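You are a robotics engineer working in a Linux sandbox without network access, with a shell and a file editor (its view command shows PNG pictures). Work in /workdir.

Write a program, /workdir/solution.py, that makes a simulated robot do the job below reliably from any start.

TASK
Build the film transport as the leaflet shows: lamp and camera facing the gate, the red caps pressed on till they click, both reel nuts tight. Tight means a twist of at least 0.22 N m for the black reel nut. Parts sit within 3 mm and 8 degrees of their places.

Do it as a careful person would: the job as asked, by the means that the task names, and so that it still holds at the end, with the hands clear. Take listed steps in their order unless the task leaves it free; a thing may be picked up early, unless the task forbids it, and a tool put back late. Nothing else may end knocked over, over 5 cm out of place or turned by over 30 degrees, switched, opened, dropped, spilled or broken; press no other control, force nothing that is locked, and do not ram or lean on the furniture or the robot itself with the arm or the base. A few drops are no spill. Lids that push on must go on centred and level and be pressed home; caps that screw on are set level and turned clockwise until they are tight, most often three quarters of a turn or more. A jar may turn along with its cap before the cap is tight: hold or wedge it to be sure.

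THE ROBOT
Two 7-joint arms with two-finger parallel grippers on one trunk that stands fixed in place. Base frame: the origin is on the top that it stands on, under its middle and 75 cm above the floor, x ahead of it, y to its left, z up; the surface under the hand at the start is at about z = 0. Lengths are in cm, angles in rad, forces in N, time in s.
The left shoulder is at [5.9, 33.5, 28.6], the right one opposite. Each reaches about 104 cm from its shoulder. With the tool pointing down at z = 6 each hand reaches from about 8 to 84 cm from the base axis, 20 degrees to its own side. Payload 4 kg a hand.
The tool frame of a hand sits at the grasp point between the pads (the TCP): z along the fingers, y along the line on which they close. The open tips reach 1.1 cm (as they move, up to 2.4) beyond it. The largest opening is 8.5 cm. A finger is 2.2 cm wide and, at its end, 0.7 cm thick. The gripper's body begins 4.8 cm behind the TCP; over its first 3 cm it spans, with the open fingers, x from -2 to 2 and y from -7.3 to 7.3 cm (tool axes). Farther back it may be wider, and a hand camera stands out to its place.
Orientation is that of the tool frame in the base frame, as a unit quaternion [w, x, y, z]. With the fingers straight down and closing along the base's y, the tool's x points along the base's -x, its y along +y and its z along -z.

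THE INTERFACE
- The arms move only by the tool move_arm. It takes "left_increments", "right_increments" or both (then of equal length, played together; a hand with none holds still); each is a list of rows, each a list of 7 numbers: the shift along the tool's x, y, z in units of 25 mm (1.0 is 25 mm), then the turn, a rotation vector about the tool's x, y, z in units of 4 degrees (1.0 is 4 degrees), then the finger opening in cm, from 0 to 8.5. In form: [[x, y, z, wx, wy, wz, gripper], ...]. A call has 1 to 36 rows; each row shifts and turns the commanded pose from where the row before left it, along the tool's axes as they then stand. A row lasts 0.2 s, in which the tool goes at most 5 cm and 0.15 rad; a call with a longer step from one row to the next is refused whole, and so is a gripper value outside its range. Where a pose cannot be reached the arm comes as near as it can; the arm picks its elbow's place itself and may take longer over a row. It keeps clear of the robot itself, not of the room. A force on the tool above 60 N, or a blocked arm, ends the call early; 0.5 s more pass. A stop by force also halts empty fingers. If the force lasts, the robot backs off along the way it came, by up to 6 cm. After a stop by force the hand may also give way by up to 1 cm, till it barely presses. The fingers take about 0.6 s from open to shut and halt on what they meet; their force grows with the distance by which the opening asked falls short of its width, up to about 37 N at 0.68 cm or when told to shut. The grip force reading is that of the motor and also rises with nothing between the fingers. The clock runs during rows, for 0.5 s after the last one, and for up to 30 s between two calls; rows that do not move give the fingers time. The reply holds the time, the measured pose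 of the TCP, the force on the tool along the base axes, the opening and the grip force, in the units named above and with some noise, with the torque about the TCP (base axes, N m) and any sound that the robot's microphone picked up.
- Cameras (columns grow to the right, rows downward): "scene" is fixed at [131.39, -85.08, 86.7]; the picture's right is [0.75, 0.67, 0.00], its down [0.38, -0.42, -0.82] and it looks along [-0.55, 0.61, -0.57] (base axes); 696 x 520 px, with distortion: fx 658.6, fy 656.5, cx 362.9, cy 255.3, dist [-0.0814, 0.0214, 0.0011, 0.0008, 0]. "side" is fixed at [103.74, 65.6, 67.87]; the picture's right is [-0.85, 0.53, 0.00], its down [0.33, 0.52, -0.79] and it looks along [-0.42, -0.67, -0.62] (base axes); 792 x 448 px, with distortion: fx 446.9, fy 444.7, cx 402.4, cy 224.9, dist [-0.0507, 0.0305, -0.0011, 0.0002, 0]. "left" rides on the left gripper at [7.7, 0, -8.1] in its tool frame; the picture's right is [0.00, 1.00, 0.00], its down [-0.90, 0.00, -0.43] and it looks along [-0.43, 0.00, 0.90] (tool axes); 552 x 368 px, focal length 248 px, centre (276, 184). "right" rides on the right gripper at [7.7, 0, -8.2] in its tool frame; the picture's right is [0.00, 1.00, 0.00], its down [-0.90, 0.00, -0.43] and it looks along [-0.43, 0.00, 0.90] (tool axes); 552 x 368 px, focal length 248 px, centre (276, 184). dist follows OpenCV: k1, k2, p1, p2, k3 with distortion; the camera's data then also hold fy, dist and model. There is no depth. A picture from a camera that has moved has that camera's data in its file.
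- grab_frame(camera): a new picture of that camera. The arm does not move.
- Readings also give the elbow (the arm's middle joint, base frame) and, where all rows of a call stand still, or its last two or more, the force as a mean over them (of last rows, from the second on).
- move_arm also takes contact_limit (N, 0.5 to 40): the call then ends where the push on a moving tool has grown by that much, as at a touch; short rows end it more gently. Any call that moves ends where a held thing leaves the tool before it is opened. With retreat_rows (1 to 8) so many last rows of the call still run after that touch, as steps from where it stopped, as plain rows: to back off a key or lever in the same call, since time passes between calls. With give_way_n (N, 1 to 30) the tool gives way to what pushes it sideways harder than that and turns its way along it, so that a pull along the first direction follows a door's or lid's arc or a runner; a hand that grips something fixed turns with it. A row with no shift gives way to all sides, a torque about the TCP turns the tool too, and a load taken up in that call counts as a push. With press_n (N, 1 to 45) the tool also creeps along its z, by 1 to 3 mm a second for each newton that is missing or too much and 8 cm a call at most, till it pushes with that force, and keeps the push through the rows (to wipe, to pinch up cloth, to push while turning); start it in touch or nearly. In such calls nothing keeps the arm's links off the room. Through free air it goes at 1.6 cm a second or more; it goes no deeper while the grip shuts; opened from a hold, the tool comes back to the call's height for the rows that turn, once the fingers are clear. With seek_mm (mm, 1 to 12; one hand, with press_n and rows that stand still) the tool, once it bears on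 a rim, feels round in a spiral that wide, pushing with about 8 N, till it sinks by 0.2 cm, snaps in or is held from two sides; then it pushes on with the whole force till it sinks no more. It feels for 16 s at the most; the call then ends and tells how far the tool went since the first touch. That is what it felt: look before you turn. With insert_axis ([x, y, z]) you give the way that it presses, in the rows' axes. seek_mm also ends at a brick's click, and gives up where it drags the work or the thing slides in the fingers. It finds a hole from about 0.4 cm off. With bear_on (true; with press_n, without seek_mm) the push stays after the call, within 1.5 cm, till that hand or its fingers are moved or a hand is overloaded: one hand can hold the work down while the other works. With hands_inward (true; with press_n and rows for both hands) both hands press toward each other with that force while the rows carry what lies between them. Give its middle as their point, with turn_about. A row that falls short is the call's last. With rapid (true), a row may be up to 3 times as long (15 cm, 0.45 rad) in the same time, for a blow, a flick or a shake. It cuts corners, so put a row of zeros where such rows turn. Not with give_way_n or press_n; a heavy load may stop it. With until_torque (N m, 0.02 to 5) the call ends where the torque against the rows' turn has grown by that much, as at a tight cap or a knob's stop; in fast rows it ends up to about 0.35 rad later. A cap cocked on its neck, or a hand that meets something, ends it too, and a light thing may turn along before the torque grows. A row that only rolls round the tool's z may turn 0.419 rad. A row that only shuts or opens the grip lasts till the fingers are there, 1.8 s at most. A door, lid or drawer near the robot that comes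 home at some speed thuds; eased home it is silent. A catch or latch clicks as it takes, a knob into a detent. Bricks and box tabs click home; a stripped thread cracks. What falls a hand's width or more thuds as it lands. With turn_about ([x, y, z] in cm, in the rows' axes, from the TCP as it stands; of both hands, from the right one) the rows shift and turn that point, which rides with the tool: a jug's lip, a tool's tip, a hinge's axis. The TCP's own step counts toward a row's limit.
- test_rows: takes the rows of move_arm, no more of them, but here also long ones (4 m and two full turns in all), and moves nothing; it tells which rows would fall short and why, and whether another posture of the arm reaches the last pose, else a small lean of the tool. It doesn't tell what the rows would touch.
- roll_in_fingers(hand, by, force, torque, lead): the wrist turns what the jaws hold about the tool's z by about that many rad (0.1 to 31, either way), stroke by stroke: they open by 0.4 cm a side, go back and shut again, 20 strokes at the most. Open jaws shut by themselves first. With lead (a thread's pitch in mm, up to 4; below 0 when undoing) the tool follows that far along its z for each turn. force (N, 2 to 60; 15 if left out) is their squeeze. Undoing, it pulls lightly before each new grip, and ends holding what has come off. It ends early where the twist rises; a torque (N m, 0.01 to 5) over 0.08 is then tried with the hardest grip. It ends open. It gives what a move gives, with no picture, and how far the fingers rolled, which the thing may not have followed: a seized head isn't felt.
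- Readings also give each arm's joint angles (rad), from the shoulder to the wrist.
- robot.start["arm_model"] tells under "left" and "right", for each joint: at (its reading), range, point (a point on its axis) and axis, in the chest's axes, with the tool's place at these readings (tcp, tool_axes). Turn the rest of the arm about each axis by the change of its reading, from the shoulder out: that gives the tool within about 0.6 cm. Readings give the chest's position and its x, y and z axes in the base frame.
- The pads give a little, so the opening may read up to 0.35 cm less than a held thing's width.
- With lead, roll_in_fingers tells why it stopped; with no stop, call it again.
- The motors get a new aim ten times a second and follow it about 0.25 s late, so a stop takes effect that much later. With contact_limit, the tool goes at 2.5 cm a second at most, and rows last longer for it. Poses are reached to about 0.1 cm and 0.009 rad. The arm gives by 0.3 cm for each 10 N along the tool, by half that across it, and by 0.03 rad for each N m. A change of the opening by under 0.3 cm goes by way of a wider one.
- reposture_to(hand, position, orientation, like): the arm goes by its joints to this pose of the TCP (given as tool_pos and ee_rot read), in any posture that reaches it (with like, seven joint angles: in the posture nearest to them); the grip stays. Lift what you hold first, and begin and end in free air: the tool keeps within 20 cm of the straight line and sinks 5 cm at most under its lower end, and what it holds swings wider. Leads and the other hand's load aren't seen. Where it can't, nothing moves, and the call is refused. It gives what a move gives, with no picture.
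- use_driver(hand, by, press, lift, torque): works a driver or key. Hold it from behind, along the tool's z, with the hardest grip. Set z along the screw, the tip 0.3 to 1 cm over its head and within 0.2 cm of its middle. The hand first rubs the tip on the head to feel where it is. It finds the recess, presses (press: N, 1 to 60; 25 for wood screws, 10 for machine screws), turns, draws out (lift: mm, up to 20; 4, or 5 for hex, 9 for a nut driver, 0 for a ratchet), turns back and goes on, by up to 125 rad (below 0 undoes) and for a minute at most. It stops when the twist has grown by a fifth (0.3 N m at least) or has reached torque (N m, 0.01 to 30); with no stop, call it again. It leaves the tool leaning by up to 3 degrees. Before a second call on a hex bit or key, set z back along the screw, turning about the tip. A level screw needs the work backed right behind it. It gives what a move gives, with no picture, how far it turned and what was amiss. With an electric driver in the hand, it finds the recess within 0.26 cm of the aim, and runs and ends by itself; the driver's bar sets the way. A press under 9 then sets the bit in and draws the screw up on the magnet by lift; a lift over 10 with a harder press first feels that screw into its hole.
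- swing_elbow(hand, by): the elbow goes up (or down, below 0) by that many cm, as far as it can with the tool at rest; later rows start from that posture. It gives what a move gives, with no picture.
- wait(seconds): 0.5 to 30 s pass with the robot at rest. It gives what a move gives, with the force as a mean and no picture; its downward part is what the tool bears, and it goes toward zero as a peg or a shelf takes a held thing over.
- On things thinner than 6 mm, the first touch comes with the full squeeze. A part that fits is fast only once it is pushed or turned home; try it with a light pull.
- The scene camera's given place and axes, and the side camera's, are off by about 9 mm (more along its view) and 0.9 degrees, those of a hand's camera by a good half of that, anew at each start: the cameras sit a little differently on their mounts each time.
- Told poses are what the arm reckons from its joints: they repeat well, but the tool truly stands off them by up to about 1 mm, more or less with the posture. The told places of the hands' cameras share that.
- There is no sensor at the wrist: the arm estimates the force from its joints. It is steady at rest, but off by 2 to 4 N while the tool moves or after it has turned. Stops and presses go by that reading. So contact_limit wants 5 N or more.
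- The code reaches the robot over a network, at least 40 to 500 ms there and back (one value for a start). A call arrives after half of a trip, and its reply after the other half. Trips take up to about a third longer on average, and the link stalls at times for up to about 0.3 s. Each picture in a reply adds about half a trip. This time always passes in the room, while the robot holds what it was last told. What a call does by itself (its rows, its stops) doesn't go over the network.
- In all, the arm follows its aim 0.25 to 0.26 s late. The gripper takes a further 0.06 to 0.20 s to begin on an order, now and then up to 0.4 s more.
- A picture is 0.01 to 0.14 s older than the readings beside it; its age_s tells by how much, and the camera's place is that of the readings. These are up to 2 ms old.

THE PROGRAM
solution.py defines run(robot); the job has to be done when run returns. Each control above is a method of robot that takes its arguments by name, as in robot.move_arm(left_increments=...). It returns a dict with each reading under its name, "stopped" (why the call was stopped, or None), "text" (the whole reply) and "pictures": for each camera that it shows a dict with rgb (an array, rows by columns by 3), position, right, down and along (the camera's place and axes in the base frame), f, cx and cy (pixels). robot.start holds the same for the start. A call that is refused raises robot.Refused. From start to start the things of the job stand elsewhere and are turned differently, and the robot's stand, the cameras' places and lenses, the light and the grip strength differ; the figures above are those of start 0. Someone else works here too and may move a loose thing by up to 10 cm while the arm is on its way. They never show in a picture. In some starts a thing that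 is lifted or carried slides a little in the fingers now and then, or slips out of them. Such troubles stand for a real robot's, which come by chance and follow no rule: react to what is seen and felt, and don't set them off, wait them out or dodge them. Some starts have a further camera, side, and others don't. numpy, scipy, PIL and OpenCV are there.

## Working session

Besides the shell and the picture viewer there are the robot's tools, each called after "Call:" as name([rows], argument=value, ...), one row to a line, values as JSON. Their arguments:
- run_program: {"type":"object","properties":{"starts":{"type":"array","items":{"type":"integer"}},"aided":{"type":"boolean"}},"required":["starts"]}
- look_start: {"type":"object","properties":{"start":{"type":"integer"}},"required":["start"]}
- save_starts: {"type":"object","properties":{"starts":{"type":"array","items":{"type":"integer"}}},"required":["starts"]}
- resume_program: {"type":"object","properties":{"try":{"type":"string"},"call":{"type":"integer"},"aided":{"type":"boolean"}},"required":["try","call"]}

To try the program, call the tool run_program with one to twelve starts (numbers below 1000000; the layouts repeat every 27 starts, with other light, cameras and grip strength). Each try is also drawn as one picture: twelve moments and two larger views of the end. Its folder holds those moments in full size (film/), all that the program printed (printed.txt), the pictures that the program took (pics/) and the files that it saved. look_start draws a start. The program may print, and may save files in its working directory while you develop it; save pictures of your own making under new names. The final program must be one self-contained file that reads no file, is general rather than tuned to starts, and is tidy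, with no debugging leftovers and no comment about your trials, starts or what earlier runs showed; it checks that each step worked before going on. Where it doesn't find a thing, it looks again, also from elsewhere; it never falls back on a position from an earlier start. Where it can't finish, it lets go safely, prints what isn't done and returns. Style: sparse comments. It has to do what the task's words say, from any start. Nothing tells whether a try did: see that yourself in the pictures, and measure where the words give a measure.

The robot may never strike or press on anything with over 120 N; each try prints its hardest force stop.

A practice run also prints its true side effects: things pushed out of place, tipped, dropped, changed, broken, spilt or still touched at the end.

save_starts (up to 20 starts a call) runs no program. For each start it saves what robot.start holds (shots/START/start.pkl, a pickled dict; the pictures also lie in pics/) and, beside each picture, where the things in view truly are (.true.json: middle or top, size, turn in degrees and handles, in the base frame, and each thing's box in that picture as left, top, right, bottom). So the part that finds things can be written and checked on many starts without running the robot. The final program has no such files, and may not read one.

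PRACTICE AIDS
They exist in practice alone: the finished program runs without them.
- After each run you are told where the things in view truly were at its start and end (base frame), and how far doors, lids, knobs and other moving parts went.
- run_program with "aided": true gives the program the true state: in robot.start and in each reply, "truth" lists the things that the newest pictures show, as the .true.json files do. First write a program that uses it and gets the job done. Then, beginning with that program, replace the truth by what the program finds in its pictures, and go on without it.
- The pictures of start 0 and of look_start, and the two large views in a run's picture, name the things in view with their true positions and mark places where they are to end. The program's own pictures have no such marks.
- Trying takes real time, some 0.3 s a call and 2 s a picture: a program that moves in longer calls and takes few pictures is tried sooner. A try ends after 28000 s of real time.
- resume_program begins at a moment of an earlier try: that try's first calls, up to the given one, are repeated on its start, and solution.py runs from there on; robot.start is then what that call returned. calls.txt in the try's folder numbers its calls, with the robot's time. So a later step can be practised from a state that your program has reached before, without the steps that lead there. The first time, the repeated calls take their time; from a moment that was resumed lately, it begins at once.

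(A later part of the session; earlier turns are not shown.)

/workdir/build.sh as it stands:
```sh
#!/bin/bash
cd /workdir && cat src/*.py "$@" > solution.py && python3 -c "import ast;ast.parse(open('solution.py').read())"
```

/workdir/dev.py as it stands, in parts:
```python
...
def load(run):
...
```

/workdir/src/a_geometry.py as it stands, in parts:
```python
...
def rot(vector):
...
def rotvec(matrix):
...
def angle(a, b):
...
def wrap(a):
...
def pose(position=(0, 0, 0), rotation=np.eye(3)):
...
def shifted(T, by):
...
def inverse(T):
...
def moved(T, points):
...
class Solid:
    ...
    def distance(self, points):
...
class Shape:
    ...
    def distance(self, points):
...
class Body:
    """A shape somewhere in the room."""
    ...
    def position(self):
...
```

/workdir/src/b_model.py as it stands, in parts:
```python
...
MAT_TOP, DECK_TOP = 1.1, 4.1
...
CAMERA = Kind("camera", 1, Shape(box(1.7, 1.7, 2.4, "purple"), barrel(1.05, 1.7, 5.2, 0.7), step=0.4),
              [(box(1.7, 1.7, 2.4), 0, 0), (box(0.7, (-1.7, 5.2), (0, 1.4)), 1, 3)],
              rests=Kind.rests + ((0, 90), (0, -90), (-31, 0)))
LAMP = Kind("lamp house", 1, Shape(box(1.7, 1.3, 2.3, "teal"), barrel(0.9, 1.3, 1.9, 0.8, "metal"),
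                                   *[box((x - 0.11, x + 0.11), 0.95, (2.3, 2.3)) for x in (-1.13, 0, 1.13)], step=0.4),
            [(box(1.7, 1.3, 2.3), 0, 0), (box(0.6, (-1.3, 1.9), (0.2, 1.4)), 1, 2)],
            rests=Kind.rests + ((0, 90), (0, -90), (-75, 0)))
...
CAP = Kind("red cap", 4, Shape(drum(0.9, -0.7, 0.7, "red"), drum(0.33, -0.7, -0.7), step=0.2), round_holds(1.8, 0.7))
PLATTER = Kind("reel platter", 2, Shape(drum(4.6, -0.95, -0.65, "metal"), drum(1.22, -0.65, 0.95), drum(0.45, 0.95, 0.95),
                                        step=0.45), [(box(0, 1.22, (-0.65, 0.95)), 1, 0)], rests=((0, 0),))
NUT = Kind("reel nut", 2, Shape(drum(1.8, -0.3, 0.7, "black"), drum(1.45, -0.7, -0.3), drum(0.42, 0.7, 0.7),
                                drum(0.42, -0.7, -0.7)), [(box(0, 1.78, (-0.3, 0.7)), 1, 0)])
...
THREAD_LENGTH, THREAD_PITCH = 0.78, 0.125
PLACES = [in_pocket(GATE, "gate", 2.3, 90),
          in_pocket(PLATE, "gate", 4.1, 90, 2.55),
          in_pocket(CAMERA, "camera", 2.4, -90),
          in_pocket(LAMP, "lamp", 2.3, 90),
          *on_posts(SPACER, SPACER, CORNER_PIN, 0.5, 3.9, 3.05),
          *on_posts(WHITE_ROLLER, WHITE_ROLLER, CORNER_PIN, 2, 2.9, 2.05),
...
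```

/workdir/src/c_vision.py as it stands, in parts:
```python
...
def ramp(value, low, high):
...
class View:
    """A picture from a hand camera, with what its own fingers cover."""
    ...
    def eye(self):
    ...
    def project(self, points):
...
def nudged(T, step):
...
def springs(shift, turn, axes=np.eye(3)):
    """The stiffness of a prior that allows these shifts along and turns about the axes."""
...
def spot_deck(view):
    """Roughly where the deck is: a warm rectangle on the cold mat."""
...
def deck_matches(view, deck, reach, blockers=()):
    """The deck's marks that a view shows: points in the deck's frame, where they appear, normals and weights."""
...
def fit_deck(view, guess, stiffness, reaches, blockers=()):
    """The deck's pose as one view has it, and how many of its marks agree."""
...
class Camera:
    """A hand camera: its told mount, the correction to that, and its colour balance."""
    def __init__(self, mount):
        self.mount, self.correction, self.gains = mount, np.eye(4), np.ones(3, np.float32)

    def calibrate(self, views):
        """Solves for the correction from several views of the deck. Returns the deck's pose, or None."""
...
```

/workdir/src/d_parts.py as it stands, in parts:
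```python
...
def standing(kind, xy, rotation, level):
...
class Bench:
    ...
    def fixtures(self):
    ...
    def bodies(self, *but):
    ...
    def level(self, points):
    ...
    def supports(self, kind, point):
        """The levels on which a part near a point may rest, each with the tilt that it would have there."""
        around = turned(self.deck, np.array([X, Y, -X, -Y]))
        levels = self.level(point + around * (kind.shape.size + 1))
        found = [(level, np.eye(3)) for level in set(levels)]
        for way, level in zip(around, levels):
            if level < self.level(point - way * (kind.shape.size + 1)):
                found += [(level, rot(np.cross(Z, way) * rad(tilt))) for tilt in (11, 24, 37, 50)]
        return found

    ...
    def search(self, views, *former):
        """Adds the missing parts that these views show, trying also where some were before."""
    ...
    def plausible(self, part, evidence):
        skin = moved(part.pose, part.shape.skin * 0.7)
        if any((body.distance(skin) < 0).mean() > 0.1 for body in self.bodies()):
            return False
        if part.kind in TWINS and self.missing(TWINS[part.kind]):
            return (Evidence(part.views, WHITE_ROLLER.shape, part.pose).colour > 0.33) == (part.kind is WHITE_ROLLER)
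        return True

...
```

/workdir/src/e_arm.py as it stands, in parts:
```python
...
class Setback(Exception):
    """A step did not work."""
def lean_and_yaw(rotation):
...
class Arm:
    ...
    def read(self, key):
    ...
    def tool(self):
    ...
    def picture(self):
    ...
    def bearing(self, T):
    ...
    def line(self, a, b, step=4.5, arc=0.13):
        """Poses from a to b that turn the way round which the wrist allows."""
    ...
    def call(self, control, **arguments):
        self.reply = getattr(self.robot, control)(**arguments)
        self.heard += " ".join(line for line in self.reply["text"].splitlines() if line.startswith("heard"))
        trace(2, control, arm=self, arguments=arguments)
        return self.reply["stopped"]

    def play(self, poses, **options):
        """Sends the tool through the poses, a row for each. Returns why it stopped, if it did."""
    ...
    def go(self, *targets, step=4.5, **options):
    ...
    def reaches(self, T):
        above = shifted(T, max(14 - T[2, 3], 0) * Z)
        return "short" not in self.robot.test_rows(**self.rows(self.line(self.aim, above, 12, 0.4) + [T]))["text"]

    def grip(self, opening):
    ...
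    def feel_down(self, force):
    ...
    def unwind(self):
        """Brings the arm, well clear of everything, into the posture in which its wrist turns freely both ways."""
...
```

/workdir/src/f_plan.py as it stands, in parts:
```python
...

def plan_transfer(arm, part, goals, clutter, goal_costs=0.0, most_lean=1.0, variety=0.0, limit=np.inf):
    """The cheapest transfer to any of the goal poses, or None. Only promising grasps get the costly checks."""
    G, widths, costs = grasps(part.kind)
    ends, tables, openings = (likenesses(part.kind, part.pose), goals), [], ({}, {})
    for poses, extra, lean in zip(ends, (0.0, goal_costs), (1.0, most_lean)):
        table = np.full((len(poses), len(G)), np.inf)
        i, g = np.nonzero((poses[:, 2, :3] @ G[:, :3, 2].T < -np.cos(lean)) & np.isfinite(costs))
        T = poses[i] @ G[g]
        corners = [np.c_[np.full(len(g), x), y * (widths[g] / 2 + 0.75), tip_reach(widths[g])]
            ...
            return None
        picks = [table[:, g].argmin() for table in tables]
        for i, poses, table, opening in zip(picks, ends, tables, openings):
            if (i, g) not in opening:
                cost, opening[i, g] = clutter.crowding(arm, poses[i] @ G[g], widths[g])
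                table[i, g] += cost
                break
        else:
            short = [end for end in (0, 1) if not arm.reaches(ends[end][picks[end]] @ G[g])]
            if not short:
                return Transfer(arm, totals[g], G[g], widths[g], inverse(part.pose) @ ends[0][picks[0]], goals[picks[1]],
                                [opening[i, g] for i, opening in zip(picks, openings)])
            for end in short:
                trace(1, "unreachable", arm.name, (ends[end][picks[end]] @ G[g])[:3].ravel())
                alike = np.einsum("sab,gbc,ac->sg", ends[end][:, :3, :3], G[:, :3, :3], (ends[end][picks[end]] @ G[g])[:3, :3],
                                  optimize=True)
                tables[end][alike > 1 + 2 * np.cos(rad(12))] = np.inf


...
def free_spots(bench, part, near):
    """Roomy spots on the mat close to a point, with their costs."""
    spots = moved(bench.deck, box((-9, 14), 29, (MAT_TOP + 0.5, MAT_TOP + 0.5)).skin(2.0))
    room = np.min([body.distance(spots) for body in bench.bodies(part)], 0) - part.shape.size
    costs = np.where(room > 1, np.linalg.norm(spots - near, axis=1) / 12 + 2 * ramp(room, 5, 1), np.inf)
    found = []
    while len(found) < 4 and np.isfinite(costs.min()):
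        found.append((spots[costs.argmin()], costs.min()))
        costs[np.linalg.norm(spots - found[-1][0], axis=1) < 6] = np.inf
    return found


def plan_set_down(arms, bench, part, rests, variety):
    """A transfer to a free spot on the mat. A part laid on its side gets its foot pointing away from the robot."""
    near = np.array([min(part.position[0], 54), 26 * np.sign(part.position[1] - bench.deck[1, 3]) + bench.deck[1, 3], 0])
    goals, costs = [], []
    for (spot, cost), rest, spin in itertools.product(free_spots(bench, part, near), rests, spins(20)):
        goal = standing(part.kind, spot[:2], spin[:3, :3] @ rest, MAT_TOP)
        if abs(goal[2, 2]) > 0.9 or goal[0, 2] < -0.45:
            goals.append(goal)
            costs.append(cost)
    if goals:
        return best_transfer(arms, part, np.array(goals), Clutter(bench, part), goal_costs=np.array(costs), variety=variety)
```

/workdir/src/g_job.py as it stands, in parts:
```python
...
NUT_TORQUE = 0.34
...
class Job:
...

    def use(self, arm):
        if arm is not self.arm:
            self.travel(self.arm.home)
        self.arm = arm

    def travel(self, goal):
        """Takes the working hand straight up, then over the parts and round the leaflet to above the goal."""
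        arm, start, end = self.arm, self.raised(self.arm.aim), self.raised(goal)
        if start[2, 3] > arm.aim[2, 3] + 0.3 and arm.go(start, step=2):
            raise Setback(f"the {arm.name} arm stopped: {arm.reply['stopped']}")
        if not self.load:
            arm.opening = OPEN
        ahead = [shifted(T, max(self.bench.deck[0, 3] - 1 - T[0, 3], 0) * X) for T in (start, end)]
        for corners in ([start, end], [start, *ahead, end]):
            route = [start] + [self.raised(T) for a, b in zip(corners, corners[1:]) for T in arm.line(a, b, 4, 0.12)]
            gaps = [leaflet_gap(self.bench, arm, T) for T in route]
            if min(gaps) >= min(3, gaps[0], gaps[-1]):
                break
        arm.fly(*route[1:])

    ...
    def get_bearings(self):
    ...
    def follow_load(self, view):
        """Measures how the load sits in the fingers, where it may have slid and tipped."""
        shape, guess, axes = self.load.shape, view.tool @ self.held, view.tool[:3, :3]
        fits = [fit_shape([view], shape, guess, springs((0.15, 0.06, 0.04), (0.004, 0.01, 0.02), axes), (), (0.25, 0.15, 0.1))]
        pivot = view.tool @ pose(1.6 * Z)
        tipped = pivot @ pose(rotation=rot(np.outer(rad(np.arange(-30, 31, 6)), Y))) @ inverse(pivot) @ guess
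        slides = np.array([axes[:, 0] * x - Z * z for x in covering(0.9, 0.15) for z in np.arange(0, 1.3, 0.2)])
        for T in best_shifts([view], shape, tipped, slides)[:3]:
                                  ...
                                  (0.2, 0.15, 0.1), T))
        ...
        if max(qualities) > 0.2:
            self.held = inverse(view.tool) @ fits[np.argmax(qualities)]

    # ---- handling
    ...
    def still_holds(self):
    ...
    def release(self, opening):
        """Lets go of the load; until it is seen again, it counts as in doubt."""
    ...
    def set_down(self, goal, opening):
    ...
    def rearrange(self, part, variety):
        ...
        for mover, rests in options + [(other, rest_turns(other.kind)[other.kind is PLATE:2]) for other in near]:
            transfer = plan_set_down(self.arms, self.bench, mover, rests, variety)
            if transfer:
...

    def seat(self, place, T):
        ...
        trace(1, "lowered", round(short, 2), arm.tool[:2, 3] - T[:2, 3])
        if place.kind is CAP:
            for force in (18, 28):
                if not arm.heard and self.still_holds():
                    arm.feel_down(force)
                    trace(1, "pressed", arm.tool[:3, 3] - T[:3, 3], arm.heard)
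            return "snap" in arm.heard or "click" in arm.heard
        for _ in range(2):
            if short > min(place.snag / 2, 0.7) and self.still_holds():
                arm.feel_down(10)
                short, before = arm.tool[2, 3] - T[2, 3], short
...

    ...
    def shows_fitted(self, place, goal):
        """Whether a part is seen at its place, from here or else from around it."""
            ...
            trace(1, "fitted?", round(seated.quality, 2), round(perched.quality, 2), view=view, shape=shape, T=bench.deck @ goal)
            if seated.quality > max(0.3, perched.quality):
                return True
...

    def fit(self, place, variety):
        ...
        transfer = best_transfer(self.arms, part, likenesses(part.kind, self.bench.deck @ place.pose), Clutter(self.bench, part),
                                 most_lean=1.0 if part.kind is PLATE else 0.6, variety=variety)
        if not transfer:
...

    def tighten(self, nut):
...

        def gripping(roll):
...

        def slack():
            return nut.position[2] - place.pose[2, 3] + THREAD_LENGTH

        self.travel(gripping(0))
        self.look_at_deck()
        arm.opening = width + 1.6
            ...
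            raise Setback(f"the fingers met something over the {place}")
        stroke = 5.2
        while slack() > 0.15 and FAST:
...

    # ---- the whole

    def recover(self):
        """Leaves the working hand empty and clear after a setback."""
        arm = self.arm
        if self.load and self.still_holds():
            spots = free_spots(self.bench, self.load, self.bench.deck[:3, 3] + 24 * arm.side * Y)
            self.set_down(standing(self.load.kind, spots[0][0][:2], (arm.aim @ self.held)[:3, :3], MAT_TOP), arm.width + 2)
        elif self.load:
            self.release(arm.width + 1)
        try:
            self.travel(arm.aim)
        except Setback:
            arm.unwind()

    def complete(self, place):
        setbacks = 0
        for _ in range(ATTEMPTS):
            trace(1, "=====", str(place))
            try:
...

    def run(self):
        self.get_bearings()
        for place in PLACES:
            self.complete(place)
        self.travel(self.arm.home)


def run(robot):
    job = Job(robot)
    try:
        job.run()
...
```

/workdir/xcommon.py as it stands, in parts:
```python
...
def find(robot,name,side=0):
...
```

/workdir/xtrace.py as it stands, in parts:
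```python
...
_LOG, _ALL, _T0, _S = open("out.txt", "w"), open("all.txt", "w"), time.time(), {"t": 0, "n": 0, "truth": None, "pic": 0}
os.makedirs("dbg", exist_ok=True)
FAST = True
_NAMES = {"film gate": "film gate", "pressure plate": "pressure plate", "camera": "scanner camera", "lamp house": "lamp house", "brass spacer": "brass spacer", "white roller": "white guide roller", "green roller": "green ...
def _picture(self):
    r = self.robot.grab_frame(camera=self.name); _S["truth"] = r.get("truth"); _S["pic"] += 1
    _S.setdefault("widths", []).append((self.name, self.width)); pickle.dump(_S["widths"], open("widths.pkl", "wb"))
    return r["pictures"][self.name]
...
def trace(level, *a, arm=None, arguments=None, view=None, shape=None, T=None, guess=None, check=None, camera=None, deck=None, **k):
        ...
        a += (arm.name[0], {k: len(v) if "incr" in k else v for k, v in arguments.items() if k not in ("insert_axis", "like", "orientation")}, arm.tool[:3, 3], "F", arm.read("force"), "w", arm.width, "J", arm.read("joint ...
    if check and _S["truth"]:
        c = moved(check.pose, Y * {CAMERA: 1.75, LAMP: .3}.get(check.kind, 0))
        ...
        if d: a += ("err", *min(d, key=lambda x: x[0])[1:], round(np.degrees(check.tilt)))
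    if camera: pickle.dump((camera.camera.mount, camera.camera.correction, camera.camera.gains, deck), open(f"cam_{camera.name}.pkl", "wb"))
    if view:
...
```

```bash
cd /workdir && ls runs/010_start2/pics | grep png | sed -n 5,12p | tr '\n' ' '; cat >> dev.py <<'E'
import json
def rpic(f):
    p=json.load(open(f[:-4]+'.json')); p['rgb']=cv2.imread(f)[...,::-1].copy(); return p
def rviews(run,fresh=False):
    """views of a dev run, index = picture number in the log"""
    d=glob.glob(f'/workdir/runs/{run}')[0]; W=pickle.load(open(d+'/widths.pkl','rb')); F=[f for f in sorted(glob.glob(d+'/pics/*.png')) if not os.path.basename(f).startswith('000')]
    cams={};decks={}
    for h in('left','right'):
        m,c,g,decks[h]=pickle.load(open(d+f'/cam_{h}.pkl','rb')); cams[h]=Camera(m)
        if not fresh: cams[h].correction,cams[h].gains=c,g
    class L:
        n=len(W)
        def __getitem__(s,i):
            p=rpic(F[i-1])
            if len(W[i-1])>2: p.update(W[i-1][2])
            v=View(p,cams[W[i-1][0]],W[i-1][1]); v.hand=W[i-1][0]; v.extra=W[i-1][3:] ; return v
    return L(),cams,decks
E
cat > t9.py <<'E'
from dev import *
def cal(views,tilt=.005,off=0.001):
    seen=[]
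    for view in views:
        deck,ag=fit_deck(view,spot_deck(view),springs(1,(0.01,0.01,0.03)),(12,9,6,4,3,2,2))
        if ag>50: seen.append((view,deck,deck_matches(view,deck,1.5)))
    start=seen[0][1]; guess=pose(start[:3,3]*(1,1,0),rot(Z*rotvec(start[:3,:3])[2]))
    def misfit(x):
        c=nudged(np.eye(4),x[:6]); deck=nudged(guess,np.r_[x[6:8],x[11],0,0,x[8]]); slack=x[12:].reshape(-1,6)
        rows=[x[:3]/.6,x[3:6]/.012,x[9:11]/tilt,x[11:12]/off,slack[:,:3].ravel()/.03,slack[:,3:].ravel()/.001]
        for (v,_,(p,uv,n,w)),s in zip(seen,slack):
            v.pose=nudged(v.tool,s+np.r_[0,0,0,x[9:11],0])@v.camera.mount@c
            rows.append(np.arcsinh(w*np.sum((uv-v.project(moved(deck,p)))*n,1)/.4))
        return np.concatenate(rows)
    r=least_squares(misfit,np.zeros(12+6*len(seen)),x_scale='jac'); x=r.x
    print(f'{r.cost:.1f}',x[:3],np.degrees(x[3:6]),'tilt',np.degrees(x[9:11]),guess[:2,3]+x[6:8],x[11].round(2),np.abs(x[12:].reshape(-1,6)).max(0)*(1,1,1,57,57,57))
V,cams,decks=rviews('010_start2',True)
for idx in((3,4,5,6),(14,15,16,17)):
    for t in((1e-5,.001),(.005,.001),(.005,.1)): cal([V[i] for i in idx],*t)
E
python3 t9.py; grep -E "^\[(273|276|349|353|459|463|608|612|741|745)\|" runs/010_start2/all.txt | grep move_arm | cut -c1-170 | awk 'NR%2==0' | head
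```

```text
001_left.png 002_right.png 014_left.png 017_left.png 019_left.png 022_left.png 024_left.png 027_left.png 56.5 [-0.751 -0.097 -0.906] [-0.596  0.084  0.235] tilt [-0. -0.] [56.876  1.944] -0.0 [0.015 0.043 0.023 0.046 0.033 0.014]
55.6 [-0.727 -0.106 -0.906] [-0.62   0.024  0.202] tilt [-0.076 -0.056] [56.887  1.93 ] -0.0 [0.015 0.043 0.024 0.052 0.031 0.014]
55.6 [-0.727 -0.115 -0.886] [-0.62   0.024  0.202] tilt [-0.076 -0.056] [56.887  1.93 ] -0.02 [0.015 0.043 0.024 0.052 0.031 0.014]
44.2 [-0.433 -0.159  0.008] [-0.148  0.515 -0.032] tilt [-0. -0.] [57.055  2.108] 0.0 [0.014 0.037 0.015 0.035 0.039 0.029]
43.1 [-0.407 -0.17   0.008] [-0.181  0.446 -0.057] tilt [-0.094 -0.043] [57.062  2.091] 0.0 [0.015 0.036 0.018 0.032 0.03  0.034]
43.1 [-0.407 -0.168  0.005] [-0.181  0.446 -0.057] tilt [-0.094 -0.043] [57.062  2.091] 0.0 [0.015 0.036 0.018 0.032 0.03  0.034]
[276|9m|p40] move_arm l {'left_increments': 7} [63.48 14.65 13.22] F [ 1.2 1.2 -2. ] w 1.56 J [ 0.3 0.8 0. 1.1 -0. 1.2 -0. ] 
[353|12m|p46] move_arm l {'left_increments': 9} [63.64 14.75 13.07] F [-0.1 -0.7 -1.2] w 2.52 J [ 0.3 0.8 0. 1.1 -0. 1.2 -0. ] 
[463|15m|p59] move_arm l {'left_increments': 9} [61.15 -4.98 13.21] F [-0.7 -1. -1.2] w 3.56 J [ 0.6 0.9 0. 1. -0. 1.1 -0.1] 
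[612|20m|p74] move_arm l {'left_increments': 9} [52.69 12. 13.69] F [-0.2 0.7 -1.8] w 2.36 J [ 0.4 0.6 -0.1 1.5 0.1 1. 0. ] 
[745|23m|p86] move_arm l {'left_increments': 10} [52.56 12.01 13.13] F [-0.2 -1. -0.9] w 3.56 J [ 0.4 0.7 -0.1 1.5 0.1 1. 0. ] 
```

```bash
cd /workdir && cat > t9.py <<'E'
from dev import *
def cal(seen,tilt=.005,f=1e-5,k=1e-5):
    start=seen[0][1]; guess=pose(start[:3,3]*(1,1,0),rot(Z*rotvec(start[:3,:3])[2]))
    def misfit(x):
        c=nudged(np.eye(4),x[:6]); deck=nudged(guess,np.r_[x[6:8],0,0,0,x[8]]); slack=x[13:].reshape(-1,6)
        rows=[x[:3]/.6,x[3:6]/.012,x[9:11]/tilt,x[11:12]/f,x[12:13]/k,slack[:,:3].ravel()/.03,slack[:,3:].ravel()/.001]
        for (v,_,(p,uv,n,w)),s in zip(seen,slack):
            v.pose=nudged(v.tool,s+np.r_[0,0,0,x[9:11],0])@v.camera.mount@c
            q=v.project(moved(deck,p))-v.middle; q=q*(1+x[11]+x[12]*np.sum(q*q,1,keepdims=True)/v.focal**2)+v.middle
            rows.append(np.arcsinh(w*np.sum((uv-q)*n,1)/.4))
        return np.concatenate(rows)
    r=least_squares(misfit,np.zeros(13+6*len(seen)),x_scale='jac',max_nfev=12); x=r.x
    print(len(seen),f'{r.cost:.1f}',x[:3],np.degrees(x[3:6]),'tilt',np.degrees(x[9:11]),guess[:2,3]+x[6:8],x[11:13].round(4),np.abs(x[13:].reshape(-1,6)).max(0)*(1,1,1,57,57,57))
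V,cams,decks=rviews('010_start2')
for h in cams:
    seen=[]
    for i in range(3,64):
        v=V[i]
        if v.hand!=h or v.opening<8: continue
        try: deck,ag=fit_deck(v,decks[h],springs(.3,.005),(4,3,2,2))
        except Exception as e: continue
        if ag>60: seen.append((v,deck,deck_matches(v,deck,1.5)))
    for t in((1e-5,),(.005,),(.005,.02,.05)): cal(seen,*t)
E
time python3 t9.py
```

```text
17 351.1 [-0.779 -0.117 -0.909] [-0.605  0.087  0.186] tilt [-0. -0.] [56.876  1.897] [-0. -0.] [0.068 0.123 0.051 0.091 0.097 0.035]
17 340.4 [-0.762 -0.128 -0.904] [-0.632  0.037  0.195] tilt [-0.086 -0.036] [56.879  1.885] [-0. -0.] [0.064 0.121 0.058 0.071 0.1   0.027]
17 292.7 [-0.748 -0.136 -0.84 ] [-0.652  0.015  0.221] tilt [-0.043 -0.047] [56.875  1.894] [-0.002 -0.002] [0.055 0.118 0.053 0.096 0.116 0.03 ]
11 152.4 [-0.384 -0.188  0.006] [-0.158  0.432 -0.02 ] tilt [-0. -0.] [57.074  2.108] [-0. -0.] [0.055 0.078 0.033 0.047 0.044 0.039]
11 151.2 [-0.367 -0.192  0.006] [-0.172  0.382 -0.029] tilt [-0.057 -0.039] [57.08   2.099] [-0. -0.] [0.056 0.078 0.038 0.052 0.044 0.039]
11 149.6 [-0.382 -0.172  0.083] [-0.121  0.423 -0.036] tilt [-0.074 -0.01 ] [57.073  2.094] [-0.004 -0.001] [0.054 0.077 0.032 0.058 0.059 0.047]
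real	0m11.806s
user	0m18.179s
sys	0m0.122s
```

```bash
cd /workdir && cat > ed.py <<'E'
def sub(f,old,new,n=1):
    p='/workdir/'+(f if f.endswith(('.py','.sh')) else [x for x in __import__('glob').glob('src/*.py',root_dir='/workdir') if x[4]==f][0]); s=open(p).read()
    if isinstance(old,tuple):
        a=s.index(old[0]); b=s.index(old[1],a) if old[1] else len(s); assert s.count(old[0])==1,old; s=s[:a]+new+s[b:]
    else:
        assert s.count(old)==n,(s.count(old),old); s=s.replace(old,new)
    open(p,'w').write(s)
E
python3 - <<'E'
from ed import sub
sub('e','''        self.reply = getattr(self.robot, control)(**arguments)
''','''        try:
            self.reply = getattr(self.robot, control)(**arguments)
        except self.robot.Refused as refusal:
            raise Setback(f"the robot refused a move ({refusal})") from refusal
''')
sub('e','''        return "short" not in self.robot.test_rows(**self.rows(self.line(self.aim, above, 12, 0.4) + [T]))["text"]
''','''        text = self.robot.test_rows(**self.rows(self.line(self.aim, above, 12, 0.4) + [T]))["text"]
        trace(2 - ("short" in text), "reach", self.name, T[:3, 3], T[:3, 2], text[:200])
        return "short" not in text
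''')
sub('c','''        self.mount, self.correction, self.gains = mount, np.eye(4), np.ones(3, np.float32)
''','''        self.mount, self.correction, self.gains = mount, np.eye(4), np.ones(3, np.float32)
        self.close_errors = []
''')
sub('f','def plan_transfer(arm, part, goals, clutter, goal_costs','def plan_transfer(arm, part, goals, clutter, reaches, goal_costs')
sub('f','not arm.reaches(ends','not reaches(arm, ends')
sub('f','''                trace(1, "unreachable", arm.name, (ends[end][picks[end]] @ G[g])[:3].ravel())
''','')
sub('f','def plan_set_down(arms, bench, part, rests, variety):','def plan_set_down(arms, bench, part, rests, **limits):')
sub('f','np.array(costs), variety=variety)','np.array(costs), **limits)')
sub('g','mover, rests, variety)','mover, rests, reaches=self.reaches, variety=variety)')
sub('g','else 0.6, variety=variety)','else 0.6, reaches=self.reaches, variety=variety)')
sub('g',('    def use(self, arm)','    def travel('),'''    def park(self):
        if np.linalg.norm(self.arm.aim - self.arm.home) > 1:
            self.travel(self.arm.home)

    def use(self, arm):
        if arm is not self.arm:
            self.park()
        self.arm = arm

    def reaches(self, arm, T):
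        self.use(arm)
        return arm.reaches(T)

''')
sub('g','''            self.held = inverse(view.tool) @ fits[np.argmax(qualities)]
''','''            seen, errors = inverse(view.tool) @ fits[np.argmax(qualities)], view.camera.close_errors
            if np.argmax(qualities) == 0:
                errors.append((seen - self.held)[:3, 3])
            self.held = shifted(seen, -np.median(errors or [0], 0))
        trace(1, "held", held=(self.load, view.tool @ self.held, view.tool))
''')
sub('g',('        if place.kind is CAP:\n            for force','        for _ in range(2):\n            if short'),'''        if place.kind is CAP:
            for force in (18, 28):
                if self.still_holds():
                    arm.feel_down(force)
                    trace(1, "pressed", arm.tool[:3, 3] - T[:3, 3], arm.heard)
                if "snap" in arm.heard or "click" in arm.heard:
                    return True
            return self.still_holds() and abs(arm.tool[2, 3] - T[2, 3]) < 0.2
''')
sub('g','if seated.quality > max(0.3, perched.quality):','if seated.quality > max(0.3, perched.quality - 0.08):')
sub('g',('        def slack():','        self.travel(gripping(0))\n        self.look'),'')
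sub('g',('        stroke = 5.2','    # ---- the whole'),'''        trace(1, "fast", fast=(self, nut, gripping))
        stops = 0
        for _ in range(6):
            arm.call("roll_in_fingers", hand=arm.name, by=3 if stops else 25, force=30, torque=NUT_TORQUE, lead=10 * THREAD_PITCH)
            trace(1, "rolled", arm.reply["text"][arm.reply["text"].find("fingers rolled"):].replace("\\n", "; "), round(arm.tool[2, 3] - gripping(0)[2, 3], 2), nut=(arm, nut))
            stops += "rose to the torque" in arm.reply["text"]
            if stops == 2:
                break
        trace(1, "extra", extra=(arm, nut), nut=(arm, nut))
        arm.aim = arm.tool
        self.travel(gripping(0))
        nut.pose = self.bench.deck @ shifted(place.pose, -THREAD_LENGTH * Z)
        if not (self.shows_fitted(place, inverse(self.bench.deck) @ nut.pose) and stops):
            raise Setback(f"the {place} is not tight")

''')
sub('g',('    def recover(self)','    def complete('),'''    def recover(self):
        """Leaves the working hand empty and clear after a setback."""
        arm = self.arm
        for attempt in range(4):
            try:
                if self.load and self.still_holds() and attempt < 2:
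                    spot, _ = free_spots(self.bench, self.load, self.bench.deck[:3, 3] + 24 * arm.side * Y)[attempt]
                    self.set_down(standing(self.load.kind, spot[:2], (arm.aim @ self.held)[:3, :3], MAT_TOP), arm.width + 2)
                elif self.load:
                    self.release(self.load_width + 1)
                elif attempt:
                    arm.unwind()
                return self.travel(arm.aim)
            except Setback:
                arm.aim = arm.tool

''')
sub('g',('    def run(self):','def run(robot)'),'''    def run(self):
        self.get_bearings()
        try:
            for place in PLACES:
                self.complete(place)
        finally:
            self.park()


''')
sub('f','''    costs = np.where(room > 1, np.linalg.norm(spots - near, axis=1) / 12 + 2 * ramp(room, 5, 1), np.inf)
    found = []
    while len(found) < 4 and np.isfinite(costs.min()):''','''    costs = np.linalg.norm(spots - near, axis=1) / 12 + 2 * ramp(room, 5, 1) + 20 * np.maximum(1 - room, 0)
    found = []
    for _ in range(4):''')
# parts on posts and on other parts
sub('d','''        found = [(level, np.eye(3)) for level in set(levels)]
''','''        found = [(level, np.eye(3)) for level in set(levels)]
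        if self.level(point) == DECK_TOP:
            found += [(DECK_TOP + height, np.eye(3)) for height in (-1, 1, 2, 3, 4)]
''')
sub('d','''        if any((body.distance(skin) < 0).mean() > 0.1 for body in self.bodies()):
            return False''','''        deck, leaflet, *_ = self.fixtures()
        solid = [Body(deck.shape, shifted(deck.pose, -Z)), leaflet] + self.parts
        if any((body.distance(skin) < 0).mean() > 0.1 + 0.1 * (body.shape is PLATTER.shape) for body in solid):
            return False''')
sub('xtrace.py','FAST = True\n','''def _fast(job, nut, gripping):
    arm = job.arm; stroke = 5.2
    while nut.position[2] - nut.place.pose[2, 3] + THREAD_LENGTH > 0.2:
        arm.go(gripping(wrap(lean_and_yaw(arm.aim[:3, :3])[1] - arm.bearing(nut.pose))))
        arm.play(arm.line(arm.aim, gripping(stroke / 2), arc=0.4)); arm.grip(0)
        arm.play(arm.line(arm.aim, gripping(-stroke / 2), arc=0.4)); arm.grip(5.1)
        nut.pose = shifted(nut.pose, -stroke / (2 * np.pi) * THREAD_PITCH * Z)
    arm.play(arm.line(arm.aim, gripping(0), arc=0.4))
def _near(kind, T):
    c = moved(T, Y * {CAMERA: 1.75, LAMP: .3}.get(kind, 0))
    d = [(np.linalg.norm(c - t["centre"]), c - t["centre"], t["tilt"], t["yaw"]) for t in _S["truth"] or [] if t["name"] == _NAMES.get(kind.name)]
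    return min(d, key=lambda x: x[0])[1:] if d else ()
''')
sub('xtrace.py',('    if check and _S','    if camera:'),'''    if check: a += ("err", *_near(check.kind, check.pose)[:2], round(np.degrees(check.tilt)))
    if "held" in k: a += ("err", *_near(k["held"][0].kind, k["held"][1])[:2], round(np.degrees(angle(k["held"][1][:3, 2], Z))))
    if "fast" in k and FAST: _fast(*k["fast"])
    if "extra" in k:
        if not EXTRA: return
        k["extra"][0].call("roll_in_fingers", hand=k["extra"][0].name, by=2, force=30, torque=0.6, lead=1.25); a += (k["extra"][0].reply["text"][k["extra"][0].reply["text"].find("fingers rolled"):].replace("\\n", "; "),)
    if "nut" in k and _S["truth"]: k["nut"][0].picture(); a += _near(NUT, k["nut"][1].pose)
''')
sub('xtrace.py','''append((self.name, self.width))''','''append((self.name, self.width, {k: v for k, v in r["pictures"][self.name].items() if k != "rgb"}, r.get("truth")))''')
sub('xtrace.py','''os.makedirs("dbg", exist_ok=True)
''','''os.makedirs("dbg", exist_ok=True)
FAST, EXTRA = True, True
''')
E
cat > summ.py <<'E'
import sys,glob,re,os
pat=sys.argv[2] if len(sys.argv)>2 else r'SETBACK|lost|rearrange|reach '
for d in sorted(glob.glob(f'/workdir/runs/{sys.argv[1]}*' if '_' not in sys.argv[1] else f'/workdir/runs/{sys.argv[1]}'),key=lambda d:int(d.split('start')[1])):
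    L=open(d+'/out.txt').read().split('\n')[:-1]; n=lambda k:sum(k in l for l in L)
    print('##',os.path.basename(d),L[-1].split()[0],'found',sum('found' in l for l in L[:[i for i,l in enumerate(L+['=====']) if '=====' in l][0]]),'lowered',n('lowered'),'felt',n('felt'),'resync',n('resync'),open(d+'/printed.txt').read()[-300:].strip() if os.path.exists(d+'/printed.txt') else '')
    M=[l for l in L if re.search(pat,l)]; N=int(sys.argv[3]) if len(sys.argv)>3 else 9
    for l in M[:N]: print('  ',l[:int(sys.argv[4]) if len(sys.argv)>4 else 150])
    if len(M)>N: print('   ...',len(M))
E
./build.sh xtrace.py
```

```text
(no output)
```

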